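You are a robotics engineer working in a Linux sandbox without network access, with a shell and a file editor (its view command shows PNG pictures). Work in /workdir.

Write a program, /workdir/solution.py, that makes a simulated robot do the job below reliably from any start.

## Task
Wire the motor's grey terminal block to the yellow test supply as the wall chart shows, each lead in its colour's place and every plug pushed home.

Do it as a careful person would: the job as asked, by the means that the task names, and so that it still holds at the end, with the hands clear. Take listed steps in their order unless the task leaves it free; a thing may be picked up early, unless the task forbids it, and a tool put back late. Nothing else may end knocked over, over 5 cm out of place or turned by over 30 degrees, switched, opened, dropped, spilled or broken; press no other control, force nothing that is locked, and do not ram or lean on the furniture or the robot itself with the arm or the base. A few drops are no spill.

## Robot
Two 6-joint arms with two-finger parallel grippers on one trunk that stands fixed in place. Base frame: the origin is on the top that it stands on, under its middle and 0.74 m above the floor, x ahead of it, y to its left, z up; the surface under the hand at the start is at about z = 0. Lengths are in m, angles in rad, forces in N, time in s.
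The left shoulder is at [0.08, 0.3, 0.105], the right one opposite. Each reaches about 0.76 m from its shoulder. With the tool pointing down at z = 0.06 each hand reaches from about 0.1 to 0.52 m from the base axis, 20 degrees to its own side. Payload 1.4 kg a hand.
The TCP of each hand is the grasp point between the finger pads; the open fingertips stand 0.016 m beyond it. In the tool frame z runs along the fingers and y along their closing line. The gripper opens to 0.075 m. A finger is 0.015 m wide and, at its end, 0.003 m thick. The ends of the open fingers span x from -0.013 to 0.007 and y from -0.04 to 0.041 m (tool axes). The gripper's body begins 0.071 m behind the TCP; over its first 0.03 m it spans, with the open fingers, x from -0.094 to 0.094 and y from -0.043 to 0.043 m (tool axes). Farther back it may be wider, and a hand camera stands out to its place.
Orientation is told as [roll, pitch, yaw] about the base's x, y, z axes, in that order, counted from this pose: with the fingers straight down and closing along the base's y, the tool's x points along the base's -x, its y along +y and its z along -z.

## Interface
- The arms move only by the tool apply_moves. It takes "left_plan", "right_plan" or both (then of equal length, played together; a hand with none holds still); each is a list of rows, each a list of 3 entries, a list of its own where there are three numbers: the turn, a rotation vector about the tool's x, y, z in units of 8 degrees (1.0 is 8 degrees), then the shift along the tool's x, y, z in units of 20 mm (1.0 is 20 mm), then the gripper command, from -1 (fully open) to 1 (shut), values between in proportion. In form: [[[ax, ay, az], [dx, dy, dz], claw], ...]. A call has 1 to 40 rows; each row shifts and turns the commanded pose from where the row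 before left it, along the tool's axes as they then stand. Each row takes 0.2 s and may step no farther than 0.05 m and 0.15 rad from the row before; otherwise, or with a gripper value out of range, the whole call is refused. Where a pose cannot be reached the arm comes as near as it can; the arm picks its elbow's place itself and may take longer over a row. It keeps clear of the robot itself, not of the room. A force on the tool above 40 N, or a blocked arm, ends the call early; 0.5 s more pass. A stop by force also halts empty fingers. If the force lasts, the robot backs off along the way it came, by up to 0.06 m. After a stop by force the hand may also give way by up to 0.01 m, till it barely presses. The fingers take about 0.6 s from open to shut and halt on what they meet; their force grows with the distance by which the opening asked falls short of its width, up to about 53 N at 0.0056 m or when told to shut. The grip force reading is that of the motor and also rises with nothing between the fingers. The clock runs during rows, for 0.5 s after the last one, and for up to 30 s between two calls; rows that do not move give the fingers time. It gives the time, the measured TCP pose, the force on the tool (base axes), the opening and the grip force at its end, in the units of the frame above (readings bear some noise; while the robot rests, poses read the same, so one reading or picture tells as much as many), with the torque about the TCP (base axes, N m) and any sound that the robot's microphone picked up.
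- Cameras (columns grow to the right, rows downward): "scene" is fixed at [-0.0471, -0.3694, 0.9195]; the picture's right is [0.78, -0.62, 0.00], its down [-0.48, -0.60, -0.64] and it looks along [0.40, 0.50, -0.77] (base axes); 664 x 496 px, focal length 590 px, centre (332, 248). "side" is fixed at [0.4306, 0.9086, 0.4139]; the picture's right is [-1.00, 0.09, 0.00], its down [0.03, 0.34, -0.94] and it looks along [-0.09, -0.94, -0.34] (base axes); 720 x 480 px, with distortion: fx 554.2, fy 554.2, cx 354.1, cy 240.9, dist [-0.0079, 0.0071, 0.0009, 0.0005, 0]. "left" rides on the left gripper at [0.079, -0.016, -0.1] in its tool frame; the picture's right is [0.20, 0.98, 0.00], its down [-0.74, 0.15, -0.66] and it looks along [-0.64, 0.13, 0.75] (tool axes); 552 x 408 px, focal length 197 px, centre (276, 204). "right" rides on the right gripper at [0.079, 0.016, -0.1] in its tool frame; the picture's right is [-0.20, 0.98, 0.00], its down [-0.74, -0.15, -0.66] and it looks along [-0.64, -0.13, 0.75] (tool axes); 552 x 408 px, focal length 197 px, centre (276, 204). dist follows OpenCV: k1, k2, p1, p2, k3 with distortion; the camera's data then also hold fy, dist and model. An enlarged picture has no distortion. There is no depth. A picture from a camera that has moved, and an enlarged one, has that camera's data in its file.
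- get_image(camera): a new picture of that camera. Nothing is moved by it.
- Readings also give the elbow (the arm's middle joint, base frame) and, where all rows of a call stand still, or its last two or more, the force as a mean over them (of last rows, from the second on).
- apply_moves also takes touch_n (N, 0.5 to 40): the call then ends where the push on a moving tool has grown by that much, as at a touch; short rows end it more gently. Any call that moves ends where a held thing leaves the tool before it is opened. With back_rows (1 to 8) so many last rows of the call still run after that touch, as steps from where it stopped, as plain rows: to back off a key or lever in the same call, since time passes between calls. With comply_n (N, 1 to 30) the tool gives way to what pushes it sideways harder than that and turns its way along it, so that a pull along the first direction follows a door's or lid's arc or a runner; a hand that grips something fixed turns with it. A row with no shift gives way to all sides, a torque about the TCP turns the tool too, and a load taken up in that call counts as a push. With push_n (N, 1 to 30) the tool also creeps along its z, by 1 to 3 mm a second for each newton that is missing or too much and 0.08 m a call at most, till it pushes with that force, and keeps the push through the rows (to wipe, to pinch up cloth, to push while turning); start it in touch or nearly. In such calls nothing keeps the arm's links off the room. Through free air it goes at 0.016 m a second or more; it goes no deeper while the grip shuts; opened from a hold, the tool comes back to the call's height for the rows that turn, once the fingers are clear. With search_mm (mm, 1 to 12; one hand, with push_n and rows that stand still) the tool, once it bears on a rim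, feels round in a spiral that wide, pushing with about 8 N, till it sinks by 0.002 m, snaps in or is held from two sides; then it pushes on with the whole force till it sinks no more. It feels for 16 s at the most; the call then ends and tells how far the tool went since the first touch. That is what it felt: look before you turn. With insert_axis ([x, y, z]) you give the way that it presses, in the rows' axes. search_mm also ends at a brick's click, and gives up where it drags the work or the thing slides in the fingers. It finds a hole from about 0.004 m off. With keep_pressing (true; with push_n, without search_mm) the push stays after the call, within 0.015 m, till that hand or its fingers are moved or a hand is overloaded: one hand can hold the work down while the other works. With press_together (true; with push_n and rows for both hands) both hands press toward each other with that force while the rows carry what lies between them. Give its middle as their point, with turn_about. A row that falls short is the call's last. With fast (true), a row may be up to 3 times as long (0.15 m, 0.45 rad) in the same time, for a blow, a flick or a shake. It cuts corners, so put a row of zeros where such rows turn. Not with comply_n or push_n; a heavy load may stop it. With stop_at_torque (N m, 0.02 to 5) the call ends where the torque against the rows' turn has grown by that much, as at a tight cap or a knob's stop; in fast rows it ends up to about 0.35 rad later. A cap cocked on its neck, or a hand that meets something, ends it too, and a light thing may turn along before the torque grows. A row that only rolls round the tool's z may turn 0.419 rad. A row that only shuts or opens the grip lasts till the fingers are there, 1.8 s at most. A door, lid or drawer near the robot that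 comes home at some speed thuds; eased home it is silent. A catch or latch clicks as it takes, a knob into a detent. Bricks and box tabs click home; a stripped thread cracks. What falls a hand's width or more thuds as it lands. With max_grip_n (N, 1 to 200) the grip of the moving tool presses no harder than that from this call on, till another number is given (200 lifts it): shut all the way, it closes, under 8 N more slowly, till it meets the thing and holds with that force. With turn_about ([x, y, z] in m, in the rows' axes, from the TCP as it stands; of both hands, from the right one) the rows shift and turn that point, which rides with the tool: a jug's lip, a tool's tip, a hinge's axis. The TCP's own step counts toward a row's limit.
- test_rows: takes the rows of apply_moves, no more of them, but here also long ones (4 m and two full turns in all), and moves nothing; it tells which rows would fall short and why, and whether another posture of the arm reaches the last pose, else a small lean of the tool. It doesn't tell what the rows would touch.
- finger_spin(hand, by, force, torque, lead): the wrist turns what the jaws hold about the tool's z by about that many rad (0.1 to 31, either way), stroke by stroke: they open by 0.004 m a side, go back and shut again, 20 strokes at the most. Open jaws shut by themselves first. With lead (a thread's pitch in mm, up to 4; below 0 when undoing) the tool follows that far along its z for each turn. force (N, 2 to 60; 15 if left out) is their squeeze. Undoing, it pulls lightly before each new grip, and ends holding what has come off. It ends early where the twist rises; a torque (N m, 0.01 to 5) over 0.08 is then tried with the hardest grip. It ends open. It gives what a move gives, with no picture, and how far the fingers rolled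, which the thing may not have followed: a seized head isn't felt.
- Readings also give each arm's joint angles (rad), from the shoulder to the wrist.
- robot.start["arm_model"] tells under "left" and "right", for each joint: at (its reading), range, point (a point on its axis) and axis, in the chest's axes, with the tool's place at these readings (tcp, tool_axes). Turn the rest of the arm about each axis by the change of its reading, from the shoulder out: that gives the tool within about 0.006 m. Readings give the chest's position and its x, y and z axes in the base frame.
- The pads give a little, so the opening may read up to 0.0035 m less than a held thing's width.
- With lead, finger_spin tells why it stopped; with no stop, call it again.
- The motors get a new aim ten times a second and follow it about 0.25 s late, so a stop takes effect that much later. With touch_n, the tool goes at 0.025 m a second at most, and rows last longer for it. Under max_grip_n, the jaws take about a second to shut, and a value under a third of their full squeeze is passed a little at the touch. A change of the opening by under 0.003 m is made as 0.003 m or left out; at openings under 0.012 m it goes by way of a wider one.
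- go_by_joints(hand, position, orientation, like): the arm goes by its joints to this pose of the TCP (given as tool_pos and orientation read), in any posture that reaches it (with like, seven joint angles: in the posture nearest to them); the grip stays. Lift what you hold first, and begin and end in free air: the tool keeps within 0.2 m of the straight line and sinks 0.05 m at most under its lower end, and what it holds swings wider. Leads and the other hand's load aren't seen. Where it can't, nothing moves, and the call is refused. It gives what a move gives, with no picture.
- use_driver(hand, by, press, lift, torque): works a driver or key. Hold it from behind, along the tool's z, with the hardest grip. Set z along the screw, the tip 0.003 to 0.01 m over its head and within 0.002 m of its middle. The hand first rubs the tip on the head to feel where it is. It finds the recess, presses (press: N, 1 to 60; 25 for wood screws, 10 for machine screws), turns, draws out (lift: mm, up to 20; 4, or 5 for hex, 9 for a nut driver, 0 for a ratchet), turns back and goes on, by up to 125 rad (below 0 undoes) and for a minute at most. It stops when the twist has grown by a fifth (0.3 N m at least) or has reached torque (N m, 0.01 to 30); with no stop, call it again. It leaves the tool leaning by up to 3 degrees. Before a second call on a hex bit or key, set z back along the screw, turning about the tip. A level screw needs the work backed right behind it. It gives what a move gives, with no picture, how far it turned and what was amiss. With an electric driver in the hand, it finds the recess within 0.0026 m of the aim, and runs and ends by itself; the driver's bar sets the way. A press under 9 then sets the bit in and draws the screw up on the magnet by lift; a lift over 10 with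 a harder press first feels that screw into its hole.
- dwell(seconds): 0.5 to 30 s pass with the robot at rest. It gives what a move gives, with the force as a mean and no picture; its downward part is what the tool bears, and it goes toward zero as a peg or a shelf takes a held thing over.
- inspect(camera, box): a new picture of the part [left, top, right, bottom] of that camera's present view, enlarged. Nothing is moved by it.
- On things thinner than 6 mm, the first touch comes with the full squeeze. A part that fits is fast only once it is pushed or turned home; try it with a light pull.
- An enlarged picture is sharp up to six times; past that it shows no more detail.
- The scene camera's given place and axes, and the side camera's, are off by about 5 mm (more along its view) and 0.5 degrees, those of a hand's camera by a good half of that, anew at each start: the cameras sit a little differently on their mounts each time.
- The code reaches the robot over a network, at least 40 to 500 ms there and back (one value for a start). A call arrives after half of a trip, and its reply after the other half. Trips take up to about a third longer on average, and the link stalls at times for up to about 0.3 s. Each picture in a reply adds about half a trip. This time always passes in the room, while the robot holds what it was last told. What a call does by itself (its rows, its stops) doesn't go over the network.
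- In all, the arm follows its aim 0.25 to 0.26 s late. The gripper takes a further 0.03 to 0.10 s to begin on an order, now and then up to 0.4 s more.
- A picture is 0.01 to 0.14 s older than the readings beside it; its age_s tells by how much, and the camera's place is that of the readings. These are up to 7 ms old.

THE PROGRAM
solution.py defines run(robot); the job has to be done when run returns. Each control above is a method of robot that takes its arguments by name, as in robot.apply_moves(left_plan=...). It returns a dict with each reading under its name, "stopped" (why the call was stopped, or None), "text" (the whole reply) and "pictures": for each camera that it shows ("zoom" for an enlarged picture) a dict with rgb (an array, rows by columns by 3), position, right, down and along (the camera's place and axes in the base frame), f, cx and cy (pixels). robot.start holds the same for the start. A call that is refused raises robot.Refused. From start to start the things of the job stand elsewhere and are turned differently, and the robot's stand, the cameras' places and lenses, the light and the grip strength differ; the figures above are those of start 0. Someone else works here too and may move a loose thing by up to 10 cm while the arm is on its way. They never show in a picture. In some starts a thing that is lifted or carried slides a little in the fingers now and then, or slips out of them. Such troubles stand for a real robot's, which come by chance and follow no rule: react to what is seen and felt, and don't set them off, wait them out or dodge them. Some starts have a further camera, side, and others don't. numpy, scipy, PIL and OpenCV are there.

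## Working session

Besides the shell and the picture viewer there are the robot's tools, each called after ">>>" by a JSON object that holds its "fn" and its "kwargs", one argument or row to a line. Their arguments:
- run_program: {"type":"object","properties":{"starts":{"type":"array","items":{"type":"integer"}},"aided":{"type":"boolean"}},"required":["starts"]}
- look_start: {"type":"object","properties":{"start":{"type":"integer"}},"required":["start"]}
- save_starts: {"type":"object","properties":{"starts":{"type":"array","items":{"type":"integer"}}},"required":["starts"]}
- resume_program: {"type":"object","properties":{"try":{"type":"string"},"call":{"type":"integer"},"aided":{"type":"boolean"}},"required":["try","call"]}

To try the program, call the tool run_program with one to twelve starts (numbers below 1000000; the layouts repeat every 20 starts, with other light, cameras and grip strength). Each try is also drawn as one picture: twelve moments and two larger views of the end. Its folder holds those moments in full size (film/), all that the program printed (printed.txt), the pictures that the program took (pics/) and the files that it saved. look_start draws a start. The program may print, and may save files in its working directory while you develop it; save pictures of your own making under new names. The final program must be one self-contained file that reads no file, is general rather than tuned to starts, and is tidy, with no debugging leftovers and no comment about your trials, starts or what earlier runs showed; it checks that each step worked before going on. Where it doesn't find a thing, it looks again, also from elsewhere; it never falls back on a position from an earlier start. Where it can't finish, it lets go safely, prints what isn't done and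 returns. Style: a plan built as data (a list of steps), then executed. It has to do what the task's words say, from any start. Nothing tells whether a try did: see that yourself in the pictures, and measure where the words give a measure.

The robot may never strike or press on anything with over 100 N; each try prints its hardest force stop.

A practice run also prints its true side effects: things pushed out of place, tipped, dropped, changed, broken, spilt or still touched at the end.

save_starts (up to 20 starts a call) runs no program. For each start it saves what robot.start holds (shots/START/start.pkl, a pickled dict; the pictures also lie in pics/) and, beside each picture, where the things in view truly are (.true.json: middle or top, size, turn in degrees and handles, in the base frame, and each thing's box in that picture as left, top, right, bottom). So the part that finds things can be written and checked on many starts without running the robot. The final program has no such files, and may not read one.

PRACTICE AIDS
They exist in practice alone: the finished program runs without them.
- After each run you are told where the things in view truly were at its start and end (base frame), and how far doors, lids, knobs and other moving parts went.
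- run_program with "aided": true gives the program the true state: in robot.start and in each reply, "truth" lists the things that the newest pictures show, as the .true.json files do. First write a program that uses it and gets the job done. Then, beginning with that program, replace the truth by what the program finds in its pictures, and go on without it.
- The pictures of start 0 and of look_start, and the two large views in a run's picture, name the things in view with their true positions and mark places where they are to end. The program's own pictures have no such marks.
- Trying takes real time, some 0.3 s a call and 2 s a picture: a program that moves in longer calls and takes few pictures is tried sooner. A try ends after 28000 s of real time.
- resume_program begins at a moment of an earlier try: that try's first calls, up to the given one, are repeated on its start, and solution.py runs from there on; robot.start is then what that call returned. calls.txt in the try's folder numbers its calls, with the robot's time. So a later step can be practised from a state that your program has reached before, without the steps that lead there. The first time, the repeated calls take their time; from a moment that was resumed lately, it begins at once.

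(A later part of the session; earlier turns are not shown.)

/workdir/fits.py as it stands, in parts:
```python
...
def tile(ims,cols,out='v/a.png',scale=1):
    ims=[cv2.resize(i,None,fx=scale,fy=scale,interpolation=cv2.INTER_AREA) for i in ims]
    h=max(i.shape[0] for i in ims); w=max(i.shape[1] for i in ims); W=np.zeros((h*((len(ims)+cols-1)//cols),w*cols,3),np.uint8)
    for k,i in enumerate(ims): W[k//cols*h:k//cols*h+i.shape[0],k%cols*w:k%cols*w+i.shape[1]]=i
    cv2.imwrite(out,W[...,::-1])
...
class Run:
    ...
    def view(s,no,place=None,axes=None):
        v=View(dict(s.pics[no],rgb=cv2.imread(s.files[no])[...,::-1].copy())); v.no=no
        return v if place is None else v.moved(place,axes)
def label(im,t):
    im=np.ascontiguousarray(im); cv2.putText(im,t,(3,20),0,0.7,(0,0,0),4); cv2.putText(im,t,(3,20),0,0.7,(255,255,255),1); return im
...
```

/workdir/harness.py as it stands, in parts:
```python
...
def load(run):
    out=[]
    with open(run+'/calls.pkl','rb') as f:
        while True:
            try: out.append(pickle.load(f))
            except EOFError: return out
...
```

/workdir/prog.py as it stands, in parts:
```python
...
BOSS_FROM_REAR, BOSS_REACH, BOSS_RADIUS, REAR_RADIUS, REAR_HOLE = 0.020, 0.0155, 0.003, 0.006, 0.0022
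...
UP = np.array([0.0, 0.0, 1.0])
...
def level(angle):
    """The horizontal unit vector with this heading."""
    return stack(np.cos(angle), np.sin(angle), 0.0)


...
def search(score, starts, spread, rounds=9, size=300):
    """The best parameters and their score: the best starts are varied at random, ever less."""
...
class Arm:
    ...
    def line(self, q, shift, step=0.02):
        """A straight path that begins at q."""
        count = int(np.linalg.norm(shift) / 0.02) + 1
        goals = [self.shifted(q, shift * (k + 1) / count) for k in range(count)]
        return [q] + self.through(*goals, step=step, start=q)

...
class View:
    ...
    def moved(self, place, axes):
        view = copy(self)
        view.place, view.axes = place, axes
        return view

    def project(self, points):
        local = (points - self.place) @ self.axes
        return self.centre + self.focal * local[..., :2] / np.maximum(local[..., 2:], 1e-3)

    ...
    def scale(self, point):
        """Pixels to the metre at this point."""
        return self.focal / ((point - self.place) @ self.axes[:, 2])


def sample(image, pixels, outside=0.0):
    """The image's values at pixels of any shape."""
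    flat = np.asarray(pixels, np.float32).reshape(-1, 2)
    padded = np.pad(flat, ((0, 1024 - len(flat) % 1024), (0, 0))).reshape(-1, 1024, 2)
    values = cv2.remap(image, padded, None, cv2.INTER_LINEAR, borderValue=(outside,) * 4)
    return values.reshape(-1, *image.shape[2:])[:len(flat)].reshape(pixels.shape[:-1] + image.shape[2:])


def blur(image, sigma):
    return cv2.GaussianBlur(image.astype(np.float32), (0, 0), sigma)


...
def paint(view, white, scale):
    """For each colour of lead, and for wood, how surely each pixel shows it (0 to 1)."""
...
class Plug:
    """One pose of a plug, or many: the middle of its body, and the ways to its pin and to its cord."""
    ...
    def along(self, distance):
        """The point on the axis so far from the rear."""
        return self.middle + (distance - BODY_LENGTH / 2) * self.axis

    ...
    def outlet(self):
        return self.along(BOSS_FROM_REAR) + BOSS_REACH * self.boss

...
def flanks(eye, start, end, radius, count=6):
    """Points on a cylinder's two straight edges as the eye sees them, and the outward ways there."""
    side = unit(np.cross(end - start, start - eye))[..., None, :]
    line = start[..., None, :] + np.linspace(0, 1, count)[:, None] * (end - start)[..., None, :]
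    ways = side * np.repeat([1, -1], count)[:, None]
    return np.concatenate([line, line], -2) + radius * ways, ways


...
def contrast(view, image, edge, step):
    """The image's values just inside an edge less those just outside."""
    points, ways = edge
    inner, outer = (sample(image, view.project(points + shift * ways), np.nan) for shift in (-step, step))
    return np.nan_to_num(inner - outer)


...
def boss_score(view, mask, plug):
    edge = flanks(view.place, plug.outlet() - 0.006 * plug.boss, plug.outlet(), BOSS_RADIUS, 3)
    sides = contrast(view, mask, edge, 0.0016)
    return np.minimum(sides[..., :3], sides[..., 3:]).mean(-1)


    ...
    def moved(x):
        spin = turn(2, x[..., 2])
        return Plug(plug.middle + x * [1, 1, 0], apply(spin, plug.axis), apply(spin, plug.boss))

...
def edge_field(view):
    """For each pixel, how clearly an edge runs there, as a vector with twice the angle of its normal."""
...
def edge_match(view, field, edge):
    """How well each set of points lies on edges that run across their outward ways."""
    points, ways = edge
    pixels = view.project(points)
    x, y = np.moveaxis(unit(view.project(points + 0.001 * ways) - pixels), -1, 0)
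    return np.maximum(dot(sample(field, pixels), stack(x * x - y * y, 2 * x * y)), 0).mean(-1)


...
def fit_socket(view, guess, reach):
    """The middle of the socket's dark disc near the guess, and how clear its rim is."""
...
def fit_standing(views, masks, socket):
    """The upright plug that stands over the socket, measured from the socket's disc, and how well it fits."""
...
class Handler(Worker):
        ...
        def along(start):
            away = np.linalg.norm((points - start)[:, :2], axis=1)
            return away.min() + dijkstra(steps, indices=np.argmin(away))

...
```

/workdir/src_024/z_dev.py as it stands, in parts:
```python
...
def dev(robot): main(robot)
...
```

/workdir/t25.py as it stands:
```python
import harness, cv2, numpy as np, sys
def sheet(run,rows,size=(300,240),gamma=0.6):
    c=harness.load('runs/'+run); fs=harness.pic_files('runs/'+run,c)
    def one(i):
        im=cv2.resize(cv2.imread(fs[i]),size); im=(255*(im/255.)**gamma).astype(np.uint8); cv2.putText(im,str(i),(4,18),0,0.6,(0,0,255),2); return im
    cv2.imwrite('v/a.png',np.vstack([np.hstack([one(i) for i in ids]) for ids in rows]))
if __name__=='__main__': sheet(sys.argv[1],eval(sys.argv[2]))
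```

```bash
cd /workdir && grep -E "SNAP|PULL|STRETCH|GAP|TROUB|Trace|Error|fit_held|! " runs/028_start48/dev.txt | cut -c1-150
```

```text
[7 t412 p2]  fit_standing ((V0 V1) (. .) [0.4186 0.0302 0.0393]) -> (Plug([421.  30.  57.] ax[-0. -0. -1.] boss[0. 1. 0.]) 0.6302) GAP 2.2 0.63
[12 t420 p4]  fit_standing ((V2 V3) (. .) [0.4186 0.0302 0.0393]) -> (Plug([420.  31.  57.] ax[-0. -0. -1.] boss[0. 1. 0.]) 0.6869) GAP 2.6 0.69
[13 t420 p5] SNAP 4
[25 t437 p6]   ! apply_moves ['heard: pop']
[26 t437 p7] fit_held ((V6) (.) .) -> (Held(a15.5 rear[-5.3  0.2  6.9] tip[ 7.7 -0.2 54.1]) 0.5209) 
[26 t437 p7] STRETCH -0.6193637988667595 [-0.9657  0.1703  0.1961] [ 0.9662 -0.2577  0.0088] 0.22240897354138936
[31 t447 p9] SNAP 8
[32 t449 p9] PULL 0.355 got 0.3555 lag -0.5 F -2.0
[33 t450 p9] PULL 0.365 got 0.3655 lag -0.5 F -1.5
[34 t451 p9] PULL 0.375 got 0.3759 lag -0.9 F -1.1
[35 t453 p9] PULL 0.385 got 0.3842 lag 0.8 F -2.4
[36 t454 p9] PULL 0.395 got 0.3952 lag -0.2 F -1.3
[38 t455 p10] PULL 0.405 got 0.4038 lag 1.2 F -0.7
[40 t457 p11] PULL 0.415 got 0.4139 lag 1.1 F -0.9
[42 t458 p12] PULL 0.425 got 0.4228 lag 2.2 F -1.0
[44 t460 p13] PULL 0.435 got 0.4314 lag 3.6 F -2.3
[46 t461 p14] PULL 0.445 got 0.4394 lag 5.6 F -3.6
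[48 t463 p15] PULL 0.455 got 0.4457 lag 9.3 F -3.3
[50 t464 p16] PULL 0.465 got 0.4518 lag 13.2 F -5.0
[52 t464 p18] SNAP 17
[55 t468 p20]  fit_held ((V19) (.) .) -> (Held(a16.5 rear[-6.1  0.8  8.1] tip[ 7.8  0.5 55. ]) 0.758) 
[60 t479 p21] fit_held ((V20) (.) .) -> (Held(a16.6 rear[-5.8  0.5  7.6] tip[ 8.2  0.5 54.5]) 0.619) 
[64 t484 p23] fit_held ((V20 V22) (. .) .) -> (Held(a16.8 rear[-6.   0.5  7.8] tip[ 8.1  0.6 54.7]) 0.5934) 
[67 t484 p26] SNAP 25
[70 t489 p27]  fit_held ((V26) (.) .) -> (Held(a16.7 rear[-6.1  0.7  7.9] tip[ 8.1  0.7 54.8]) 0.6446) 
[74 t494 p29]  fit_held ((V26 V28) (. .) .) -> (Held(a16.7 rear[-6.   0.7  7.8] tip[ 8.1  0.6 54.7]) 0.6527) 
[80 t499 p32]   fit_held ((V26 V28 V31) (. . .) .) -> (Held(a16.6 rear[-5.9  0.6  7.6] tip[ 8.1  0.5 54.6]) 0.6682) 
[93 t513 p34]   ! apply_moves ['heard: snap']
[108 t532 p36]  fit_standing ((V34 V35) (. .) [0.4186 0.0302 0.0393]) -> (Plug([419.  30.  54.] ax[-0. -0. -1.] boss[-1.   0.3  0. ]) 0.7298) GAP -0.3
[109 t532 p37] SNAP 36
```

```bash
cd /workdir && python3 -c "
import t25
t25.sheet('028_start48',[[4,6,7,8],[9,12,14,16],[17,18,20,24],[25,31,35,36]],size=(400,296))
"
```

```text
(no output)
```

View /workdir/v/a.png

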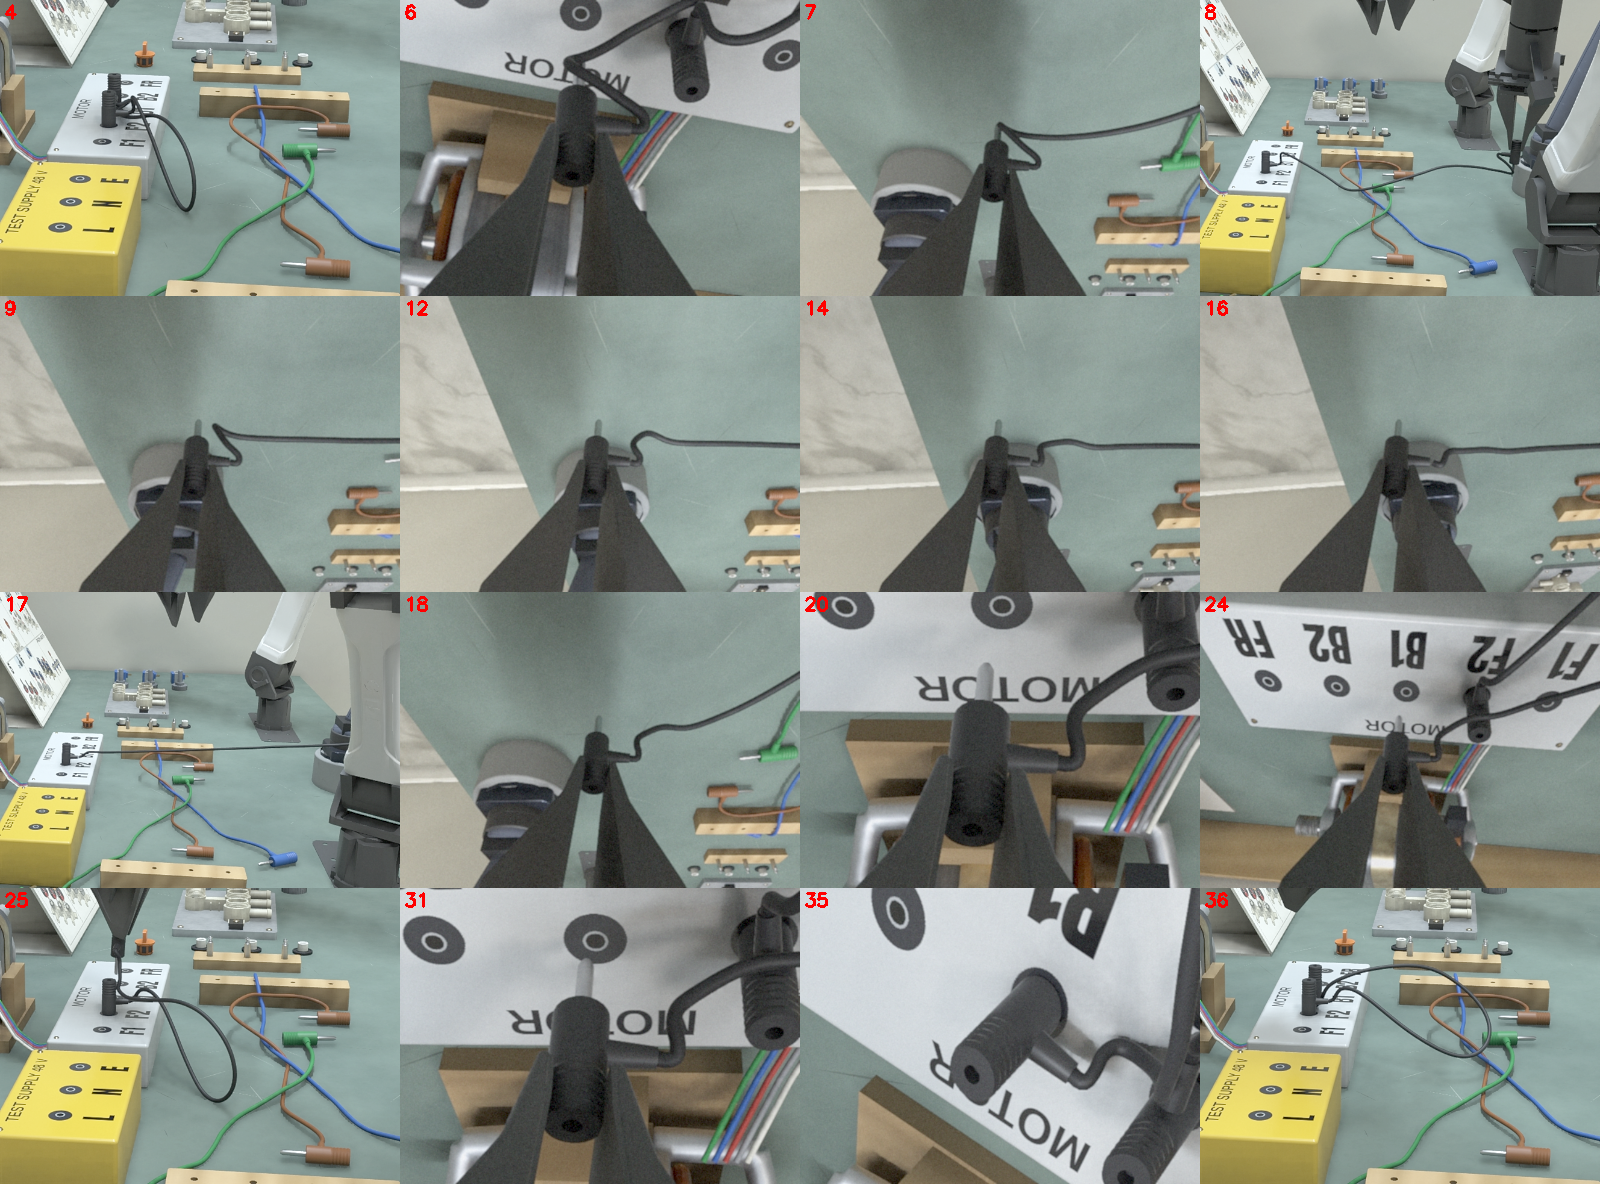

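```bash
cd /workdir
sed -n 195,282p src/d_plug.py; cat last.py; ls runs/024_start48 | head -20
```

```text
    down, right = np.gradient(np.log(blur(view.rgb, 0.9) + 12), axis=(0, 1))
    field = stack(dot(right, right) - dot(down, down), 2 * dot(right, down))
    strength = np.linalg.norm(field, axis=-1) ** 0.5 + 1e-6
    nearby = cv2.dilate(strength, np.ones((5, 5))) + 2 * np.median(strength)
    return field / (strength * nearby)[..., None]


def edge_match(view, field, edge):
    """How well each set of points lies on edges that run across their outward ways."""
    points, ways = edge
    pixels = view.project(points)
    x, y = np.moveaxis(unit(view.project(points + 0.001 * ways) - pixels), -1, 0)
    return np.maximum(dot(sample(field, pixels), stack(x * x - y * y, 2 * x * y)), 0).mean(-1)


def fit_held(views, masks, tilts):
    """The plug between the fingers, near one of these tilts, and how well it fits the views (tool frame)."""
    view, eye = views[0], views[0].place
    mask, sharp = blur(np.mean(masks, 0), 2), np.mean([edge_field(one) for one in views], 0)

    def score(x, field):
        plug, odd = held_plug(x), (x[:, 1:] - [0, 0, HOLD, 0]) / [0.002, 0.001, 0.004, 0.06]
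        rear, front = plug.along(0), plug.along(BODY_LENGTH)
        brow, sides = cap(eye, front, plug.axis, BODY_RADIUS, 8), flanks(eye, plug.along(0.02), front, BODY_RADIUS, 4)
        core = plug.middle[:, None] + np.linspace(-0.012, 0.012, 5)[:, None] * plug.axis[:, None]
        open_rear = dot(unit(rear - eye), plug.axis) > 0.15
        parts = [(0.16, brow), (0.14, sides), (0.14, cap(eye, rear, -plug.axis, REAR_RADIUS, 5, 0.6)),
                 (0.05 * open_rear, cap(eye, rear, plug.axis, REAR_HOLE, 4)),
                 (0.05 * open_rear, cap(eye, rear, -plug.axis, REAR_HOLE, 4)),
                 (0.14, flanks(eye, plug.along(0.039), plug.along(0.0455), PIN_RADIUS, 4)),
                 (0.06, flanks(eye, plug.along(0.047), plug.along(0.048), 0.0016, 2)),
                 (0.1, cap(eye, plug.tip(), plug.axis, TIP_RADIUS, 3, 0.6)),
                 (-0.08, flanks(eye, plug.along(0.051), plug.along(0.052), 0.0018, 2))]
        return (sum(weight * edge_match(view, field, edge) for weight, edge in parts) - 0.004 * dot(odd, odd)
                + 0.1 * sample(mask, view.project(core)).mean(-1)
                + 0.08 * sum(contrast(view, mask, edge, 0.0012).mean(-1) for edge in (brow, sides)))

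    def brow_of(x):
        plug = held_plug(x)
        return cap(eye, plug.along(BODY_LENGTH), plug.axis, BODY_RADIUS, 3)[0][:, 1]

    soft, fine = 1.6 * blur(sharp, 2), [0.015, 0.0005, 0.0003, 0.0005, 0.02]
    tilt, shift, hold = grid(tilts, np.arange(-0.003, 0.0031, 0.001), np.arange(0.001, 0.012, 0.001))
    rough = search(lambda x: score(x, soft), stack(tilt, shift, 0.0005, hold, 0.0), 2 * np.array(fine))[0]
    # The body's front edge is sure: swing the plug about it, and slide it along the line of sight.
    swing, slide = grid(np.arange(-0.3, 0.3, 0.012), np.arange(-0.08, 0.08, 0.005))
    x, brow = rough + np.outer(swing, np.eye(5)[0]), brow_of(rough[None])
    x[:, 1:4] += apply(turn(1, -x[:, 0]), brow + slide[:, None] * (brow - eye) - brow_of(x)) * [1, 1, -1]
    best, quality = search(lambda x: score(x, sharp), search(lambda x: score(x, soft), x, fine, rounds=4)[:1], fine, rounds=10)
    return held_plug(best), quality


def fit_socket(view, guess, reach):
    """The middle of the socket's dark disc near the guess, and how clear its rim is."""
    image = np.log(blur(view.rgb[..., :2].mean(2), 0.0002 * view.scale(guess)) + 15)
    ways = level(np.linspace(0, 2 * np.pi, 48, endpoint=False))

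    def score(x):
        rim = stack(x[:, 0], x[:, 1], guess[2])[:, None] + DISC_RADIUS * ways
        return np.clip(-contrast(view, image, (rim, ways), 0.0005), -0.3, 1).mean(-1)

    across = np.arange(-reach, reach, 0.0007)
    best, quality = search(score, guess[:2] + stack(*grid(across, across)), [0.0005, 0.0005], rounds=5, size=100)
    return np.r_[best, guess[2]], quality


def fit_standing(views, masks, socket):
    """The upright plug that stands over the socket, measured from the socket's disc, and how well it fits."""
    views = [view.moved(view.place + socket - fit_socket(view, socket, 0.003)[0], view.axes) for view in views]
    masks = [blur(mask, 0.0007 * view.scale(socket)) for view, mask in zip(views, masks)]
    fields = [blur(edge_field(view), 0.8) for view in views]
    images = [np.log(blur(view.rgb.mean(2), 1) + 5) for view in views]
    ways = level(np.arange(24) * np.pi / 12)

    def score(middles):
        plug = Plug(middles, -UP + 0 * middles, None)
        rim, hole = ((plug.along(0)[:, None] + radius * ways, ways) for radius in (REAR_RADIUS, REAR_HOLE))
        return np.mean([0.4 * body_score(view, mask, plug)
                        + 0.15 * (edge_match(view, field, rim) + edge_match(view, field, hole))
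                        + 0.3 * np.clip(-4 * contrast(view, image, hole, 0.0006), -1, 1).mean(-1)
                        for view, mask, field, image in zip(views, masks, fields, images)], 0)

    across, heights = np.arange(-0.004, 0.0041, 0.001), BODY_LENGTH / 2 + np.arange(-0.002, PIN_LENGTH, 0.001)
    middle, quality = search(score, socket + stack(*grid(across, across, heights)), [0.0005] * 3)
    bosses = np.mean([boss_score(view, mask, Plug(middle, -UP, ways)) for view, mask in zip(views, masks)], 0)
    return Plug(middle, -UP, ways[np.argmax(bosses)]), quality


from fits import *
import re,glob
ims=[]
for run in sorted(glob.glob('runs/%s_start*'%sys.argv[1])):
    R=Run(run); no=None
    F={f[1][0][0]:f for f in R.fits if f[0]=='fit_socket'}
    for l in open(run+'/dev.txt'):
        m=re.search(r'fit_socket \(V(\d+)',l)
        if m: no=int(m.group(1))
        m=re.search(r'DONE (\w+)',l)
        if m:
            v=R.view(*F[no][1][0]); u=v.project(F[no][2][None])[0].astype(int)
            im=cv2.copyMakeBorder(v.rgb,200,200,200,200,0)[u[1]+200-130:u[1]+200+130,u[0]+200-130:u[0]+200+130]
            ims.append(label(im,run[-2:]+' '+m.group(1)+' %d'%no))
tile(ims,12,scale=0.6)
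calls.pkl
calls.txt
dev.txt
film
film.png
fits.pkl
pics
printed.txt
solution.py
state.pkl
```

```bash
cd /workdir && cat fits.py; cat > tb.py <<'EOF'
from fits import *
import re,glob
ims=[]
for run in sorted(glob.glob('runs/024_start*')):
    R=Run(run); seen=set(); name=None; colour=None
    S={f[1][0][0]:f for f in R.fits if f[0]=='fit_socket'}
    for l in open(run+'/dev.txt'):
        m=re.search(r'> check \((\w+) (\w+)\)',l)
        if m: colour,name=m.groups()
        m=re.search(r'fit_standing \(\(V(\d+) V(\d+)\).*Plug\(\[(.*?)\] ax.*boss\[(.*?)\]\) (\S+)\)',l)
        if m and name not in seen and float(m[5])>0.5:
            seen.add(name); row=[]
            mid=np.array(m[3].split(),float)/1e3; b=np.array(m[4].split(),float)
            for no in (int(m[1]),int(m[2])):
                v=R.view(*S[no][1][0]); p=Plug(mid,-UP,b); im=v.rgb.copy()
                a,c=v.project(np.array([p.along(0.02),p.outlet()])).astype(int)
                cv2.line(im,tuple(a.tolist()),tuple(c.tolist()),(255,0,255),3)
                u=v.project(mid[None])[0].astype(int)
                row.append(cv2.copyMakeBorder(im,200,200,200,200,0)[u[1]+200-140:u[1]+200+140,u[0]+200-140:u[0]+200+140])
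            ims.append(label(np.hstack(row),run[-2:]+' '+name))
tile(ims,8,scale=0.42)
EOF
python3 tb.py
```

```text
"""draw logged fits: python3 fits.py run kinds [from to]"""
import sys,pickle,harness,cv2,numpy as np
from solution import *
def tile(ims,cols,out='v/a.png',scale=1):
    ims=[cv2.resize(i,None,fx=scale,fy=scale,interpolation=cv2.INTER_AREA) for i in ims]
    h=max(i.shape[0] for i in ims); w=max(i.shape[1] for i in ims); W=np.zeros((h*((len(ims)+cols-1)//cols),w*cols,3),np.uint8)
    for k,i in enumerate(ims): W[k//cols*h:k//cols*h+i.shape[0],k%cols*w:k%cols*w+i.shape[1]]=i
    cv2.imwrite(out,W[...,::-1])
def dots(im,v,P,c=(255,0,255)):
    for u in v.project(np.atleast_2d(P)): cv2.circle(im,tuple(int(np.clip(x,-999,2000)*8) for x in u),9,c,-1,cv2.LINE_AA,3)
def draw(v,p):
    im=v.rgb.copy()
    for e in (flanks(v.place,p.along(0),p.along(BODY_LENGTH),BODY_RADIUS,9),cap(v.place,p.along(0),-p.axis,BODY_RADIUS,7),cap(v.place,p.along(BODY_LENGTH),p.axis,BODY_RADIUS,7),flanks(v.place,p.along(.039),p.along(.046),PIN_RADIUS,3),cap(v.place,p.tip(),p.axis,TIP_RADIUS,3)): dots(im,v,e[0])
    if p.boss is not None: dots(im,v,p.outlet())
    return im
class Run:
    def __init__(s,run):
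        s.calls=harness.load(run); s.files=harness.pic_files(run,s.calls); s.pics=[c[2]['pictures']['zoom'] for c in s.calls if c[0]=='inspect']; s.fits=[]
        with open(run+'/fits.pkl','rb') as f:
            while 1:
                try: s.fits.append(pickle.load(f))
                except EOFError: break
    def view(s,no,place=None,axes=None):
        v=View(dict(s.pics[no],rgb=cv2.imread(s.files[no])[...,::-1].copy())); v.no=no
        return v if place is None else v.moved(place,axes)
def label(im,t):
    im=np.ascontiguousarray(im); cv2.putText(im,t,(3,20),0,0.7,(0,0,0),4); cv2.putText(im,t,(3,20),0,0.7,(255,255,255),1); return im
if __name__=='__main__':
    ims=[]; lo,hi=(int(sys.argv[3]),int(sys.argv[4])) if len(sys.argv)>3 else (0,9999)
    for run in sys.argv[1].split(','):
      R=Run(run)
      if sys.argv[2]=='pics': ims+=[label(R.view(k).rgb,str(k)) for k in range(lo,min(hi+1,len(R.pics)))]
      for name,vs,r,q in R.fits:
        if name in sys.argv[2].split(',') and lo<=vs[-1][0]<=hi:
            v=R.view(*vs[-1])
            if name=='fit_socket': im=v.rgb.copy(); dots(im,v,r+DISC_RADIUS*level(np.arange(16)*np.pi/8))
            else: im=draw(v,Plug(*r))
            ims.append(label(im[:,110:-110],'%d %.2f'%(v.no,q)))
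    n=len(ims); w=ims[0].shape[1]; sc=min(1,(1800*1100/(n*w*408))**.5); tile(ims,int(1800/(w*sc)),scale=sc)
```

View /workdir/v/a.png

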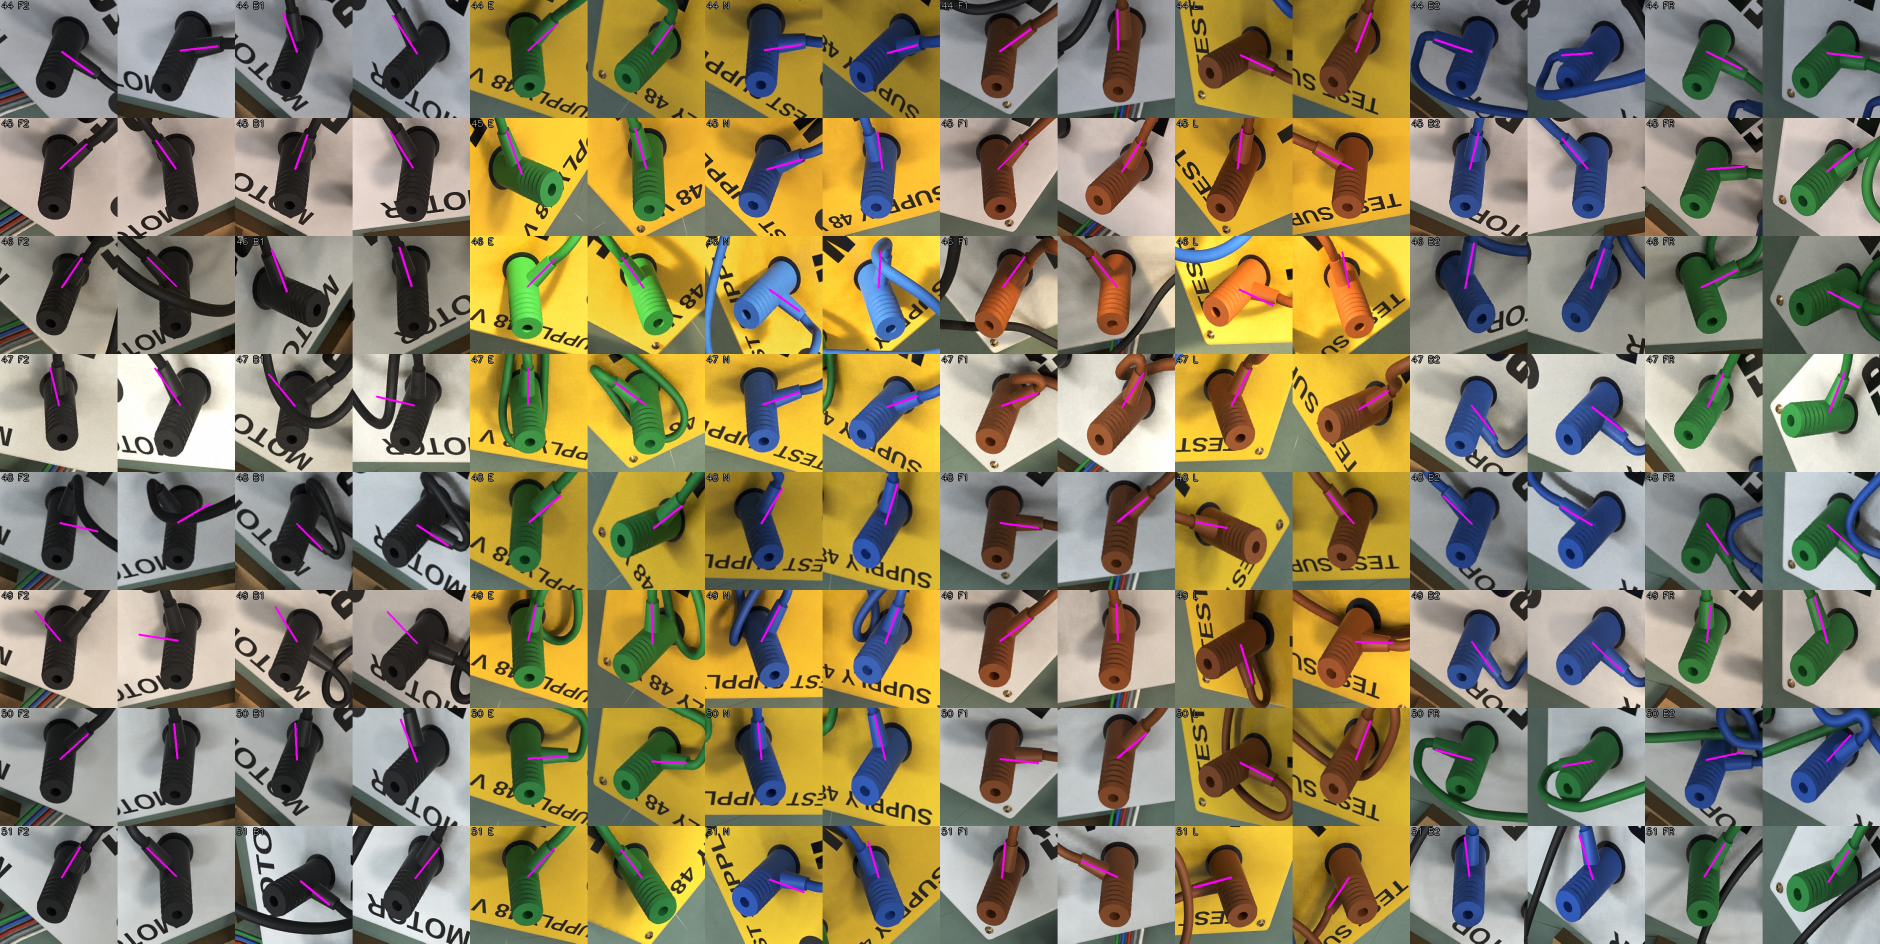

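```bash
cd /workdir && cat cov.py | head -30; sed -n 110,195p src/d_plug.py
```

```text
"""cord over socket detection on the hover views"""
import sys,re
from fits import *
from tilts import calib
out=[]
for run in sys.argv[1:]:
    R=Run('runs/'+run); L=open('runs/'+run+'/dev.txt').read().split('\n'); rows,err,cam=calib('runs/'+run)
    F={f[1][-1][0]:f for f in R.fits if f[0]=='fit_socket'}
    # white from block views
    class Rb: start=R.calls[0][2]
    arm=Arm(Rb,'left'); arm.errors=err; C=Camera(arm); C.errors=cam; b=Bench(arm); b.supply.pose,b.block.pose=rows[:2]
    def view(no):
        v=R.view(no); axes=v.axes@C.nominal[1].T; rd=arm.inverse(v.place-axes@C.nominal[0],axes); return v.moved(*C.pose(rd+arm.error(rd)))
    white=b.white([view(k) for k in range(3,14)])
    pickle.dump(dict(rows=rows,err=err,cam=cam,white=white),open('runs/%s/state.pkl'%run,'wb'))
    last=None; cur=None
    for l in L:
        m=re.match(r'\[(\d+) t\d+ p(\d+)\] +(.*)',l)
        if not m: continue
        s=m[3]
        if s.startswith('> wire'): col=s[8:-1]
        if s.startswith(('> insert','> sweep')): cur=dict(run=run,col=col,pecks=0,no=None,ok=False); out.append(cur)
        if s.startswith('fit_socket') and cur and cur['pecks']==0: cur['no']=int(m[2])-1; cur['f']=F[cur['no']]; cur['v']=R.view(*cur['f'][1][-1]); cur['white']=white
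        if s.startswith('> peck'): cur['pecks']+=1
        if s.startswith('DONE'): cur['ok']=True
pickle.dump([c for c in out if c['no']],open('cov.pkl','wb'))
ims=[label(c['v'].rgb[30:378,100:450].copy(),'%s %s %d%s q%.2f'%(c['run'][-2:],c['col'],c['pecks'],'+' if c['ok'] else '-',c['f'][3])) for c in out if c['no']]
print(len(ims)); tile(ims,10,scale=.52)
    offsets = np.linspace(-0.005, 0.005, 21)[:, None, None] * side
    pin = plug.along(np.linspace(BODY_LENGTH + 0.004, BODY_LENGTH + 0.015, 12)[:, None])
    across = np.median(sample(image, view.project(pin + offsets)), axis=1)
    shine = np.minimum(*(np.linalg.norm(across[5:-5] - ground, axis=1) for ground in across[[0, -1]])).max()
    ribs = plug.along(np.linspace(0.002, 0.013, 45)[:, None]) + BODY_RADIUS * np.cross(side, plug.axis)
    along = sample(image, view.project(ribs + 0.4 * offsets)).mean((0, 2))
    return shine, np.median(np.abs(along[5:-5] - (along[:-10] + along[10:]) / 2))


def fit_plug(views, masks, guess):
    """The plug that the masks show near the guess, how well it fits, and how sure its pin's end is."""
    masks = [blur(mask, 0.0007 * view.scale(guess)) for view, mask in zip(views, masks)]
    doubt = 1 if len(views) == 1 else 0.25

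    def body(x):
        plug = Plug.at(x)
        low = x[..., 2] - BODY_LENGTH / 2 * np.abs(np.sin(x[..., 4])) - BODY_RADIUS * np.abs(np.cos(x[..., 4]))
        unlikely = (40 * np.maximum(-0.002 - low, 0) + doubt * 8 * np.clip(low - 0.003, 0, 0.01)
                    + doubt * 0.2 * np.minimum(np.abs(plug.axis[..., 2]), 0.5))
        return np.mean([body_score(view, mask, plug) for view, mask in zip(views, masks)], 0) - unlikely

    x, y, z = grid(*[np.arange(-0.03, 0.0301, 0.003)] * 2, np.arange(BODY_RADIUS, max(0.066, guess[2] + 0.02), 0.005))
    places = stack(guess[0] + x, guess[1] + y, z)
    thick = np.min([sample(blur(mask, 0.004 * view.scale(guess)), view.project(places))
                    for view, mask in zip(views, masks)], 0)
    places = places[np.argsort(2 * np.hypot(x, y) + 3 * doubt * z - thick)[:40]]
    index, angle, dip = grid(np.arange(len(places)), np.radians(np.arange(0, 180, 20)), np.radians([0, -35, 35, 75]))
    best, quality = search(body, np.c_[places[index], angle, dip, 0 * dip], [0.003, 0.003, 0.003, 0.2, 0.15, 0])
    choices = []
    for x in (best, best * [1, 1, 1, 1, -1, 1] + [0, 0, 0, np.pi, 0, 0]):
        rolled = x + np.outer(np.radians(np.arange(0, 360, 10)), np.eye(6)[5])
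        plugs = Plug.at(rolled)
        bosses = np.mean([boss_score(view, mask, plugs) for view, mask in zip(views, masks)], 0)
        bosses -= plugs.outlet()[:, 2] < -0.002
        plug = Plug.at(rolled[np.argmax(bosses)])
        shine, ribs = np.mean([end_marks(view, plug) for view in views], 0)
        choices.append((bosses.max() + 0.6 * shine + 6 * ribs, plug))
    (worse, _), (better, plug) = sorted(choices, key=lambda choice: choice[0])
    return plug, quality, better - worse


def refit_plug(view, mask, plug):
    """The plug as one more view shows it, shifted and turned on the level, and how well it fits."""
    mask = blur(mask, 0.0007 * view.scale(plug.middle))

    def moved(x):
        spin = turn(2, x[..., 2])
        return Plug(plug.middle + x * [1, 1, 0], apply(spin, plug.axis), apply(spin, plug.boss))

    def score(x):
        return body_score(view, mask, moved(x)) + 0.2 * boss_score(view, mask, moved(x))

    across = np.arange(-0.008, 0.0081, 0.002)
    best, quality = search(score, stack(*grid(across, across, 0.0)), [0.001, 0.001, 0.05])
    return moved(best), quality


def lumps(view, mask, height, least, most):
    """The places where the mask shows something whose half width lies in this range."""
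    depth = cv2.distanceTransform(np.uint8(blur(mask, 1.0) > 0.45), cv2.DIST_L2, 5)
    depth = blur(depth, 1.5)
    rows, columns = np.nonzero((depth > 2) & (depth >= cv2.dilate(depth, np.ones((15, 15), np.uint8))))
    points = view.at_height(stack(columns, rows).astype(float), height)
    half = depth[rows, columns] / view.scale(points)
    return points[(half > least) & (half < most)]


def hull(views, masks, middle, reach):
    """The points in the space around the middle that the masks cover in all views."""
    across = np.arange(-reach, reach, 0.002)
    points = stack(*grid(across + middle[0], across + middle[1], np.arange(0.002, 0.07, 0.002)))
    values = np.array([sample(blur(mask, 1.5), view.project(points)) for view, mask in zip(views, masks)])
    return points[((values > 0.7).sum(0) >= 2) & (values > 0.4).all(0)]


def held_plug(x):
    """A plug in the tool frame, from its tilt in the fingers' plane, two shifts, the hold and a skew."""
    tilt, shift, aside, hold, skew = np.moveaxis(x, -1, 0)
    axis = unit(stack(np.sin(tilt), skew, np.cos(tilt)))
    middle = PAD + stack(shift * np.cos(tilt), aside, -shift * np.sin(tilt))
    return Plug(middle + (BODY_LENGTH / 2 - hold)[..., None] * axis, axis, None)


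def edge_field(view):
    """For each pixel, how clearly an edge runs there, as a vector with twice the angle of its normal."""
    down, right = np.gradient(np.log(blur(view.rgb, 0.9) + 12), axis=(0, 1))
```

```bash
cd /workdir && for s in 44 50 51; do python3 cov.py 024_start$s >/dev/null 2>&1; done; ls runs/024*/state.pkl; cat > tb0.py <<'EOF'
"""collect standing checks -> stand.pkl"""
from fits import *
import re,glob
out=[]
for run in sorted(glob.glob('runs/024_start*'))+['runs/025_start48','runs/027_start48','runs/028_start48']:
    R=Run(run); seen={}; name=None; colour=None
    white=pickle.load(open('runs/024_'+run[-7:]+'/state.pkl','rb'))['white']
    S={f[1][0][0]:f for f in R.fits if f[0]=='fit_socket'}
    for l in open(run+'/dev.txt'):
        m=re.search(r'> check \((\w+) (\w+)\)',l)
        if m: colour,name=m.groups()
        m=re.search(r'fit_standing \(\(V(\d+) V(\d+)\) \(. .\) \[(.*?)\].*Plug\(\[(.*?)\] ax.*boss\[(.*?)\]\) (\S+)\)',l)
        if m and seen.get(name,0)<(2 if colour=='black' else 1)+3*('024' not in run and name=='B1') and float(m[6])>0.5:
            seen[name]=seen.get(name,0)+1
            socket=np.array(m[3].split(),float); vs=[R.view(*S[no][1][0]) for no in (int(m[1]),int(m[2]))]
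            masks=[paint(v,white,v.scale(socket))[colour] for v in vs]
            plug,q=fit_standing(vs,masks,socket)
            vs=[v.moved(v.place+socket-fit_socket(v,socket,0.003)[0],v.axes) for v in vs]
            out.append(dict(tag=run[6:8]+'/'+run[-2:]+' '+name,colour=colour,vs=vs,masks=[np.float16(x) for x in masks],socket=socket,middle=plug.middle,boss=plug.boss))
pickle.dump(out,open('stand.pkl','wb')); print(len(out))
EOF
python3 tb0.py
cat > tb.py <<'EOF'
from fits import *
D=pickle.load(open('stand.pkl','rb')); ims=[]
ways=level(np.arange(36)*np.pi/18)
def new(d):
    socket=d['socket']; out=[]
    for view,mask in zip(d['vs'],d['masks']):
        mask=blur(mask,0.0007*view.scale(socket)); field=blur(edge_field(view),0.8); image=np.log(blur(view.rgb.mean(2),1)+5)
        plug=Plug(d['middle'],-UP,ways)
        edge=flanks(view.place,plug.outlet()-0.007*ways,plug.outlet(),BOSS_RADIUS,4)
        core=plug.outlet()[:,None]-np.linspace(0,0.008,5)[:,None]*ways[:,None]
        sides=np.clip(-contrast(view,image,edge,0.0012),-0.3,0.5)
        out.append([boss_score(view,mask,plug),edge_match(view,blur(field,2)*1.6,edge),sample(mask,view.project(core)).min(-1),np.minimum(sides[:,:4],sides[:,4:]).mean(-1)])
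    s=np.mean(out,0)
    return s[0]+1.0*s[1]+0.3*s[2]
for d in D:
    s=new(d); b=ways[np.argmax(s)]; far=(ways@b)<0.5
    if d['colour']=='black' or b@d['boss']<0.85:
        row=[]
        for v in d['vs']:
            im=v.rgb.copy(); im=(255*(im/255)**0.6).astype(np.uint8)
            for bb,c,t in ((d['boss'],(255,0,255),5),(b,(0,255,0),2)):
                p=Plug(d['middle'],-UP,bb); a,e=v.project(np.array([p.along(0.02),p.outlet()])).astype(int)
                cv2.line(im,tuple(a.tolist()),tuple(e.tolist()),c,t)
            u=v.project(d['middle'][None])[0].astype(int)
            row.append(cv2.copyMakeBorder(im,200,200,200,200,0)[u[1]+200-140:u[1]+200+140,u[0]+200-140:u[0]+200+140])
        ims.append(label(np.hstack(row),d['tag']+' %.2f %.2f'%(s.max(),s.max()-s[far].max())))
tile(ims,7,scale=0.48)
EOF
python3 tb.py
```

```text
runs/024_start44/state.pkl
runs/024_start45/state.pkl
runs/024_start46/state.pkl
runs/024_start47/state.pkl
runs/024_start48/state.pkl
runs/024_start49/state.pkl
runs/024_start50/state.pkl
runs/024_start51/state.pkl
96
```

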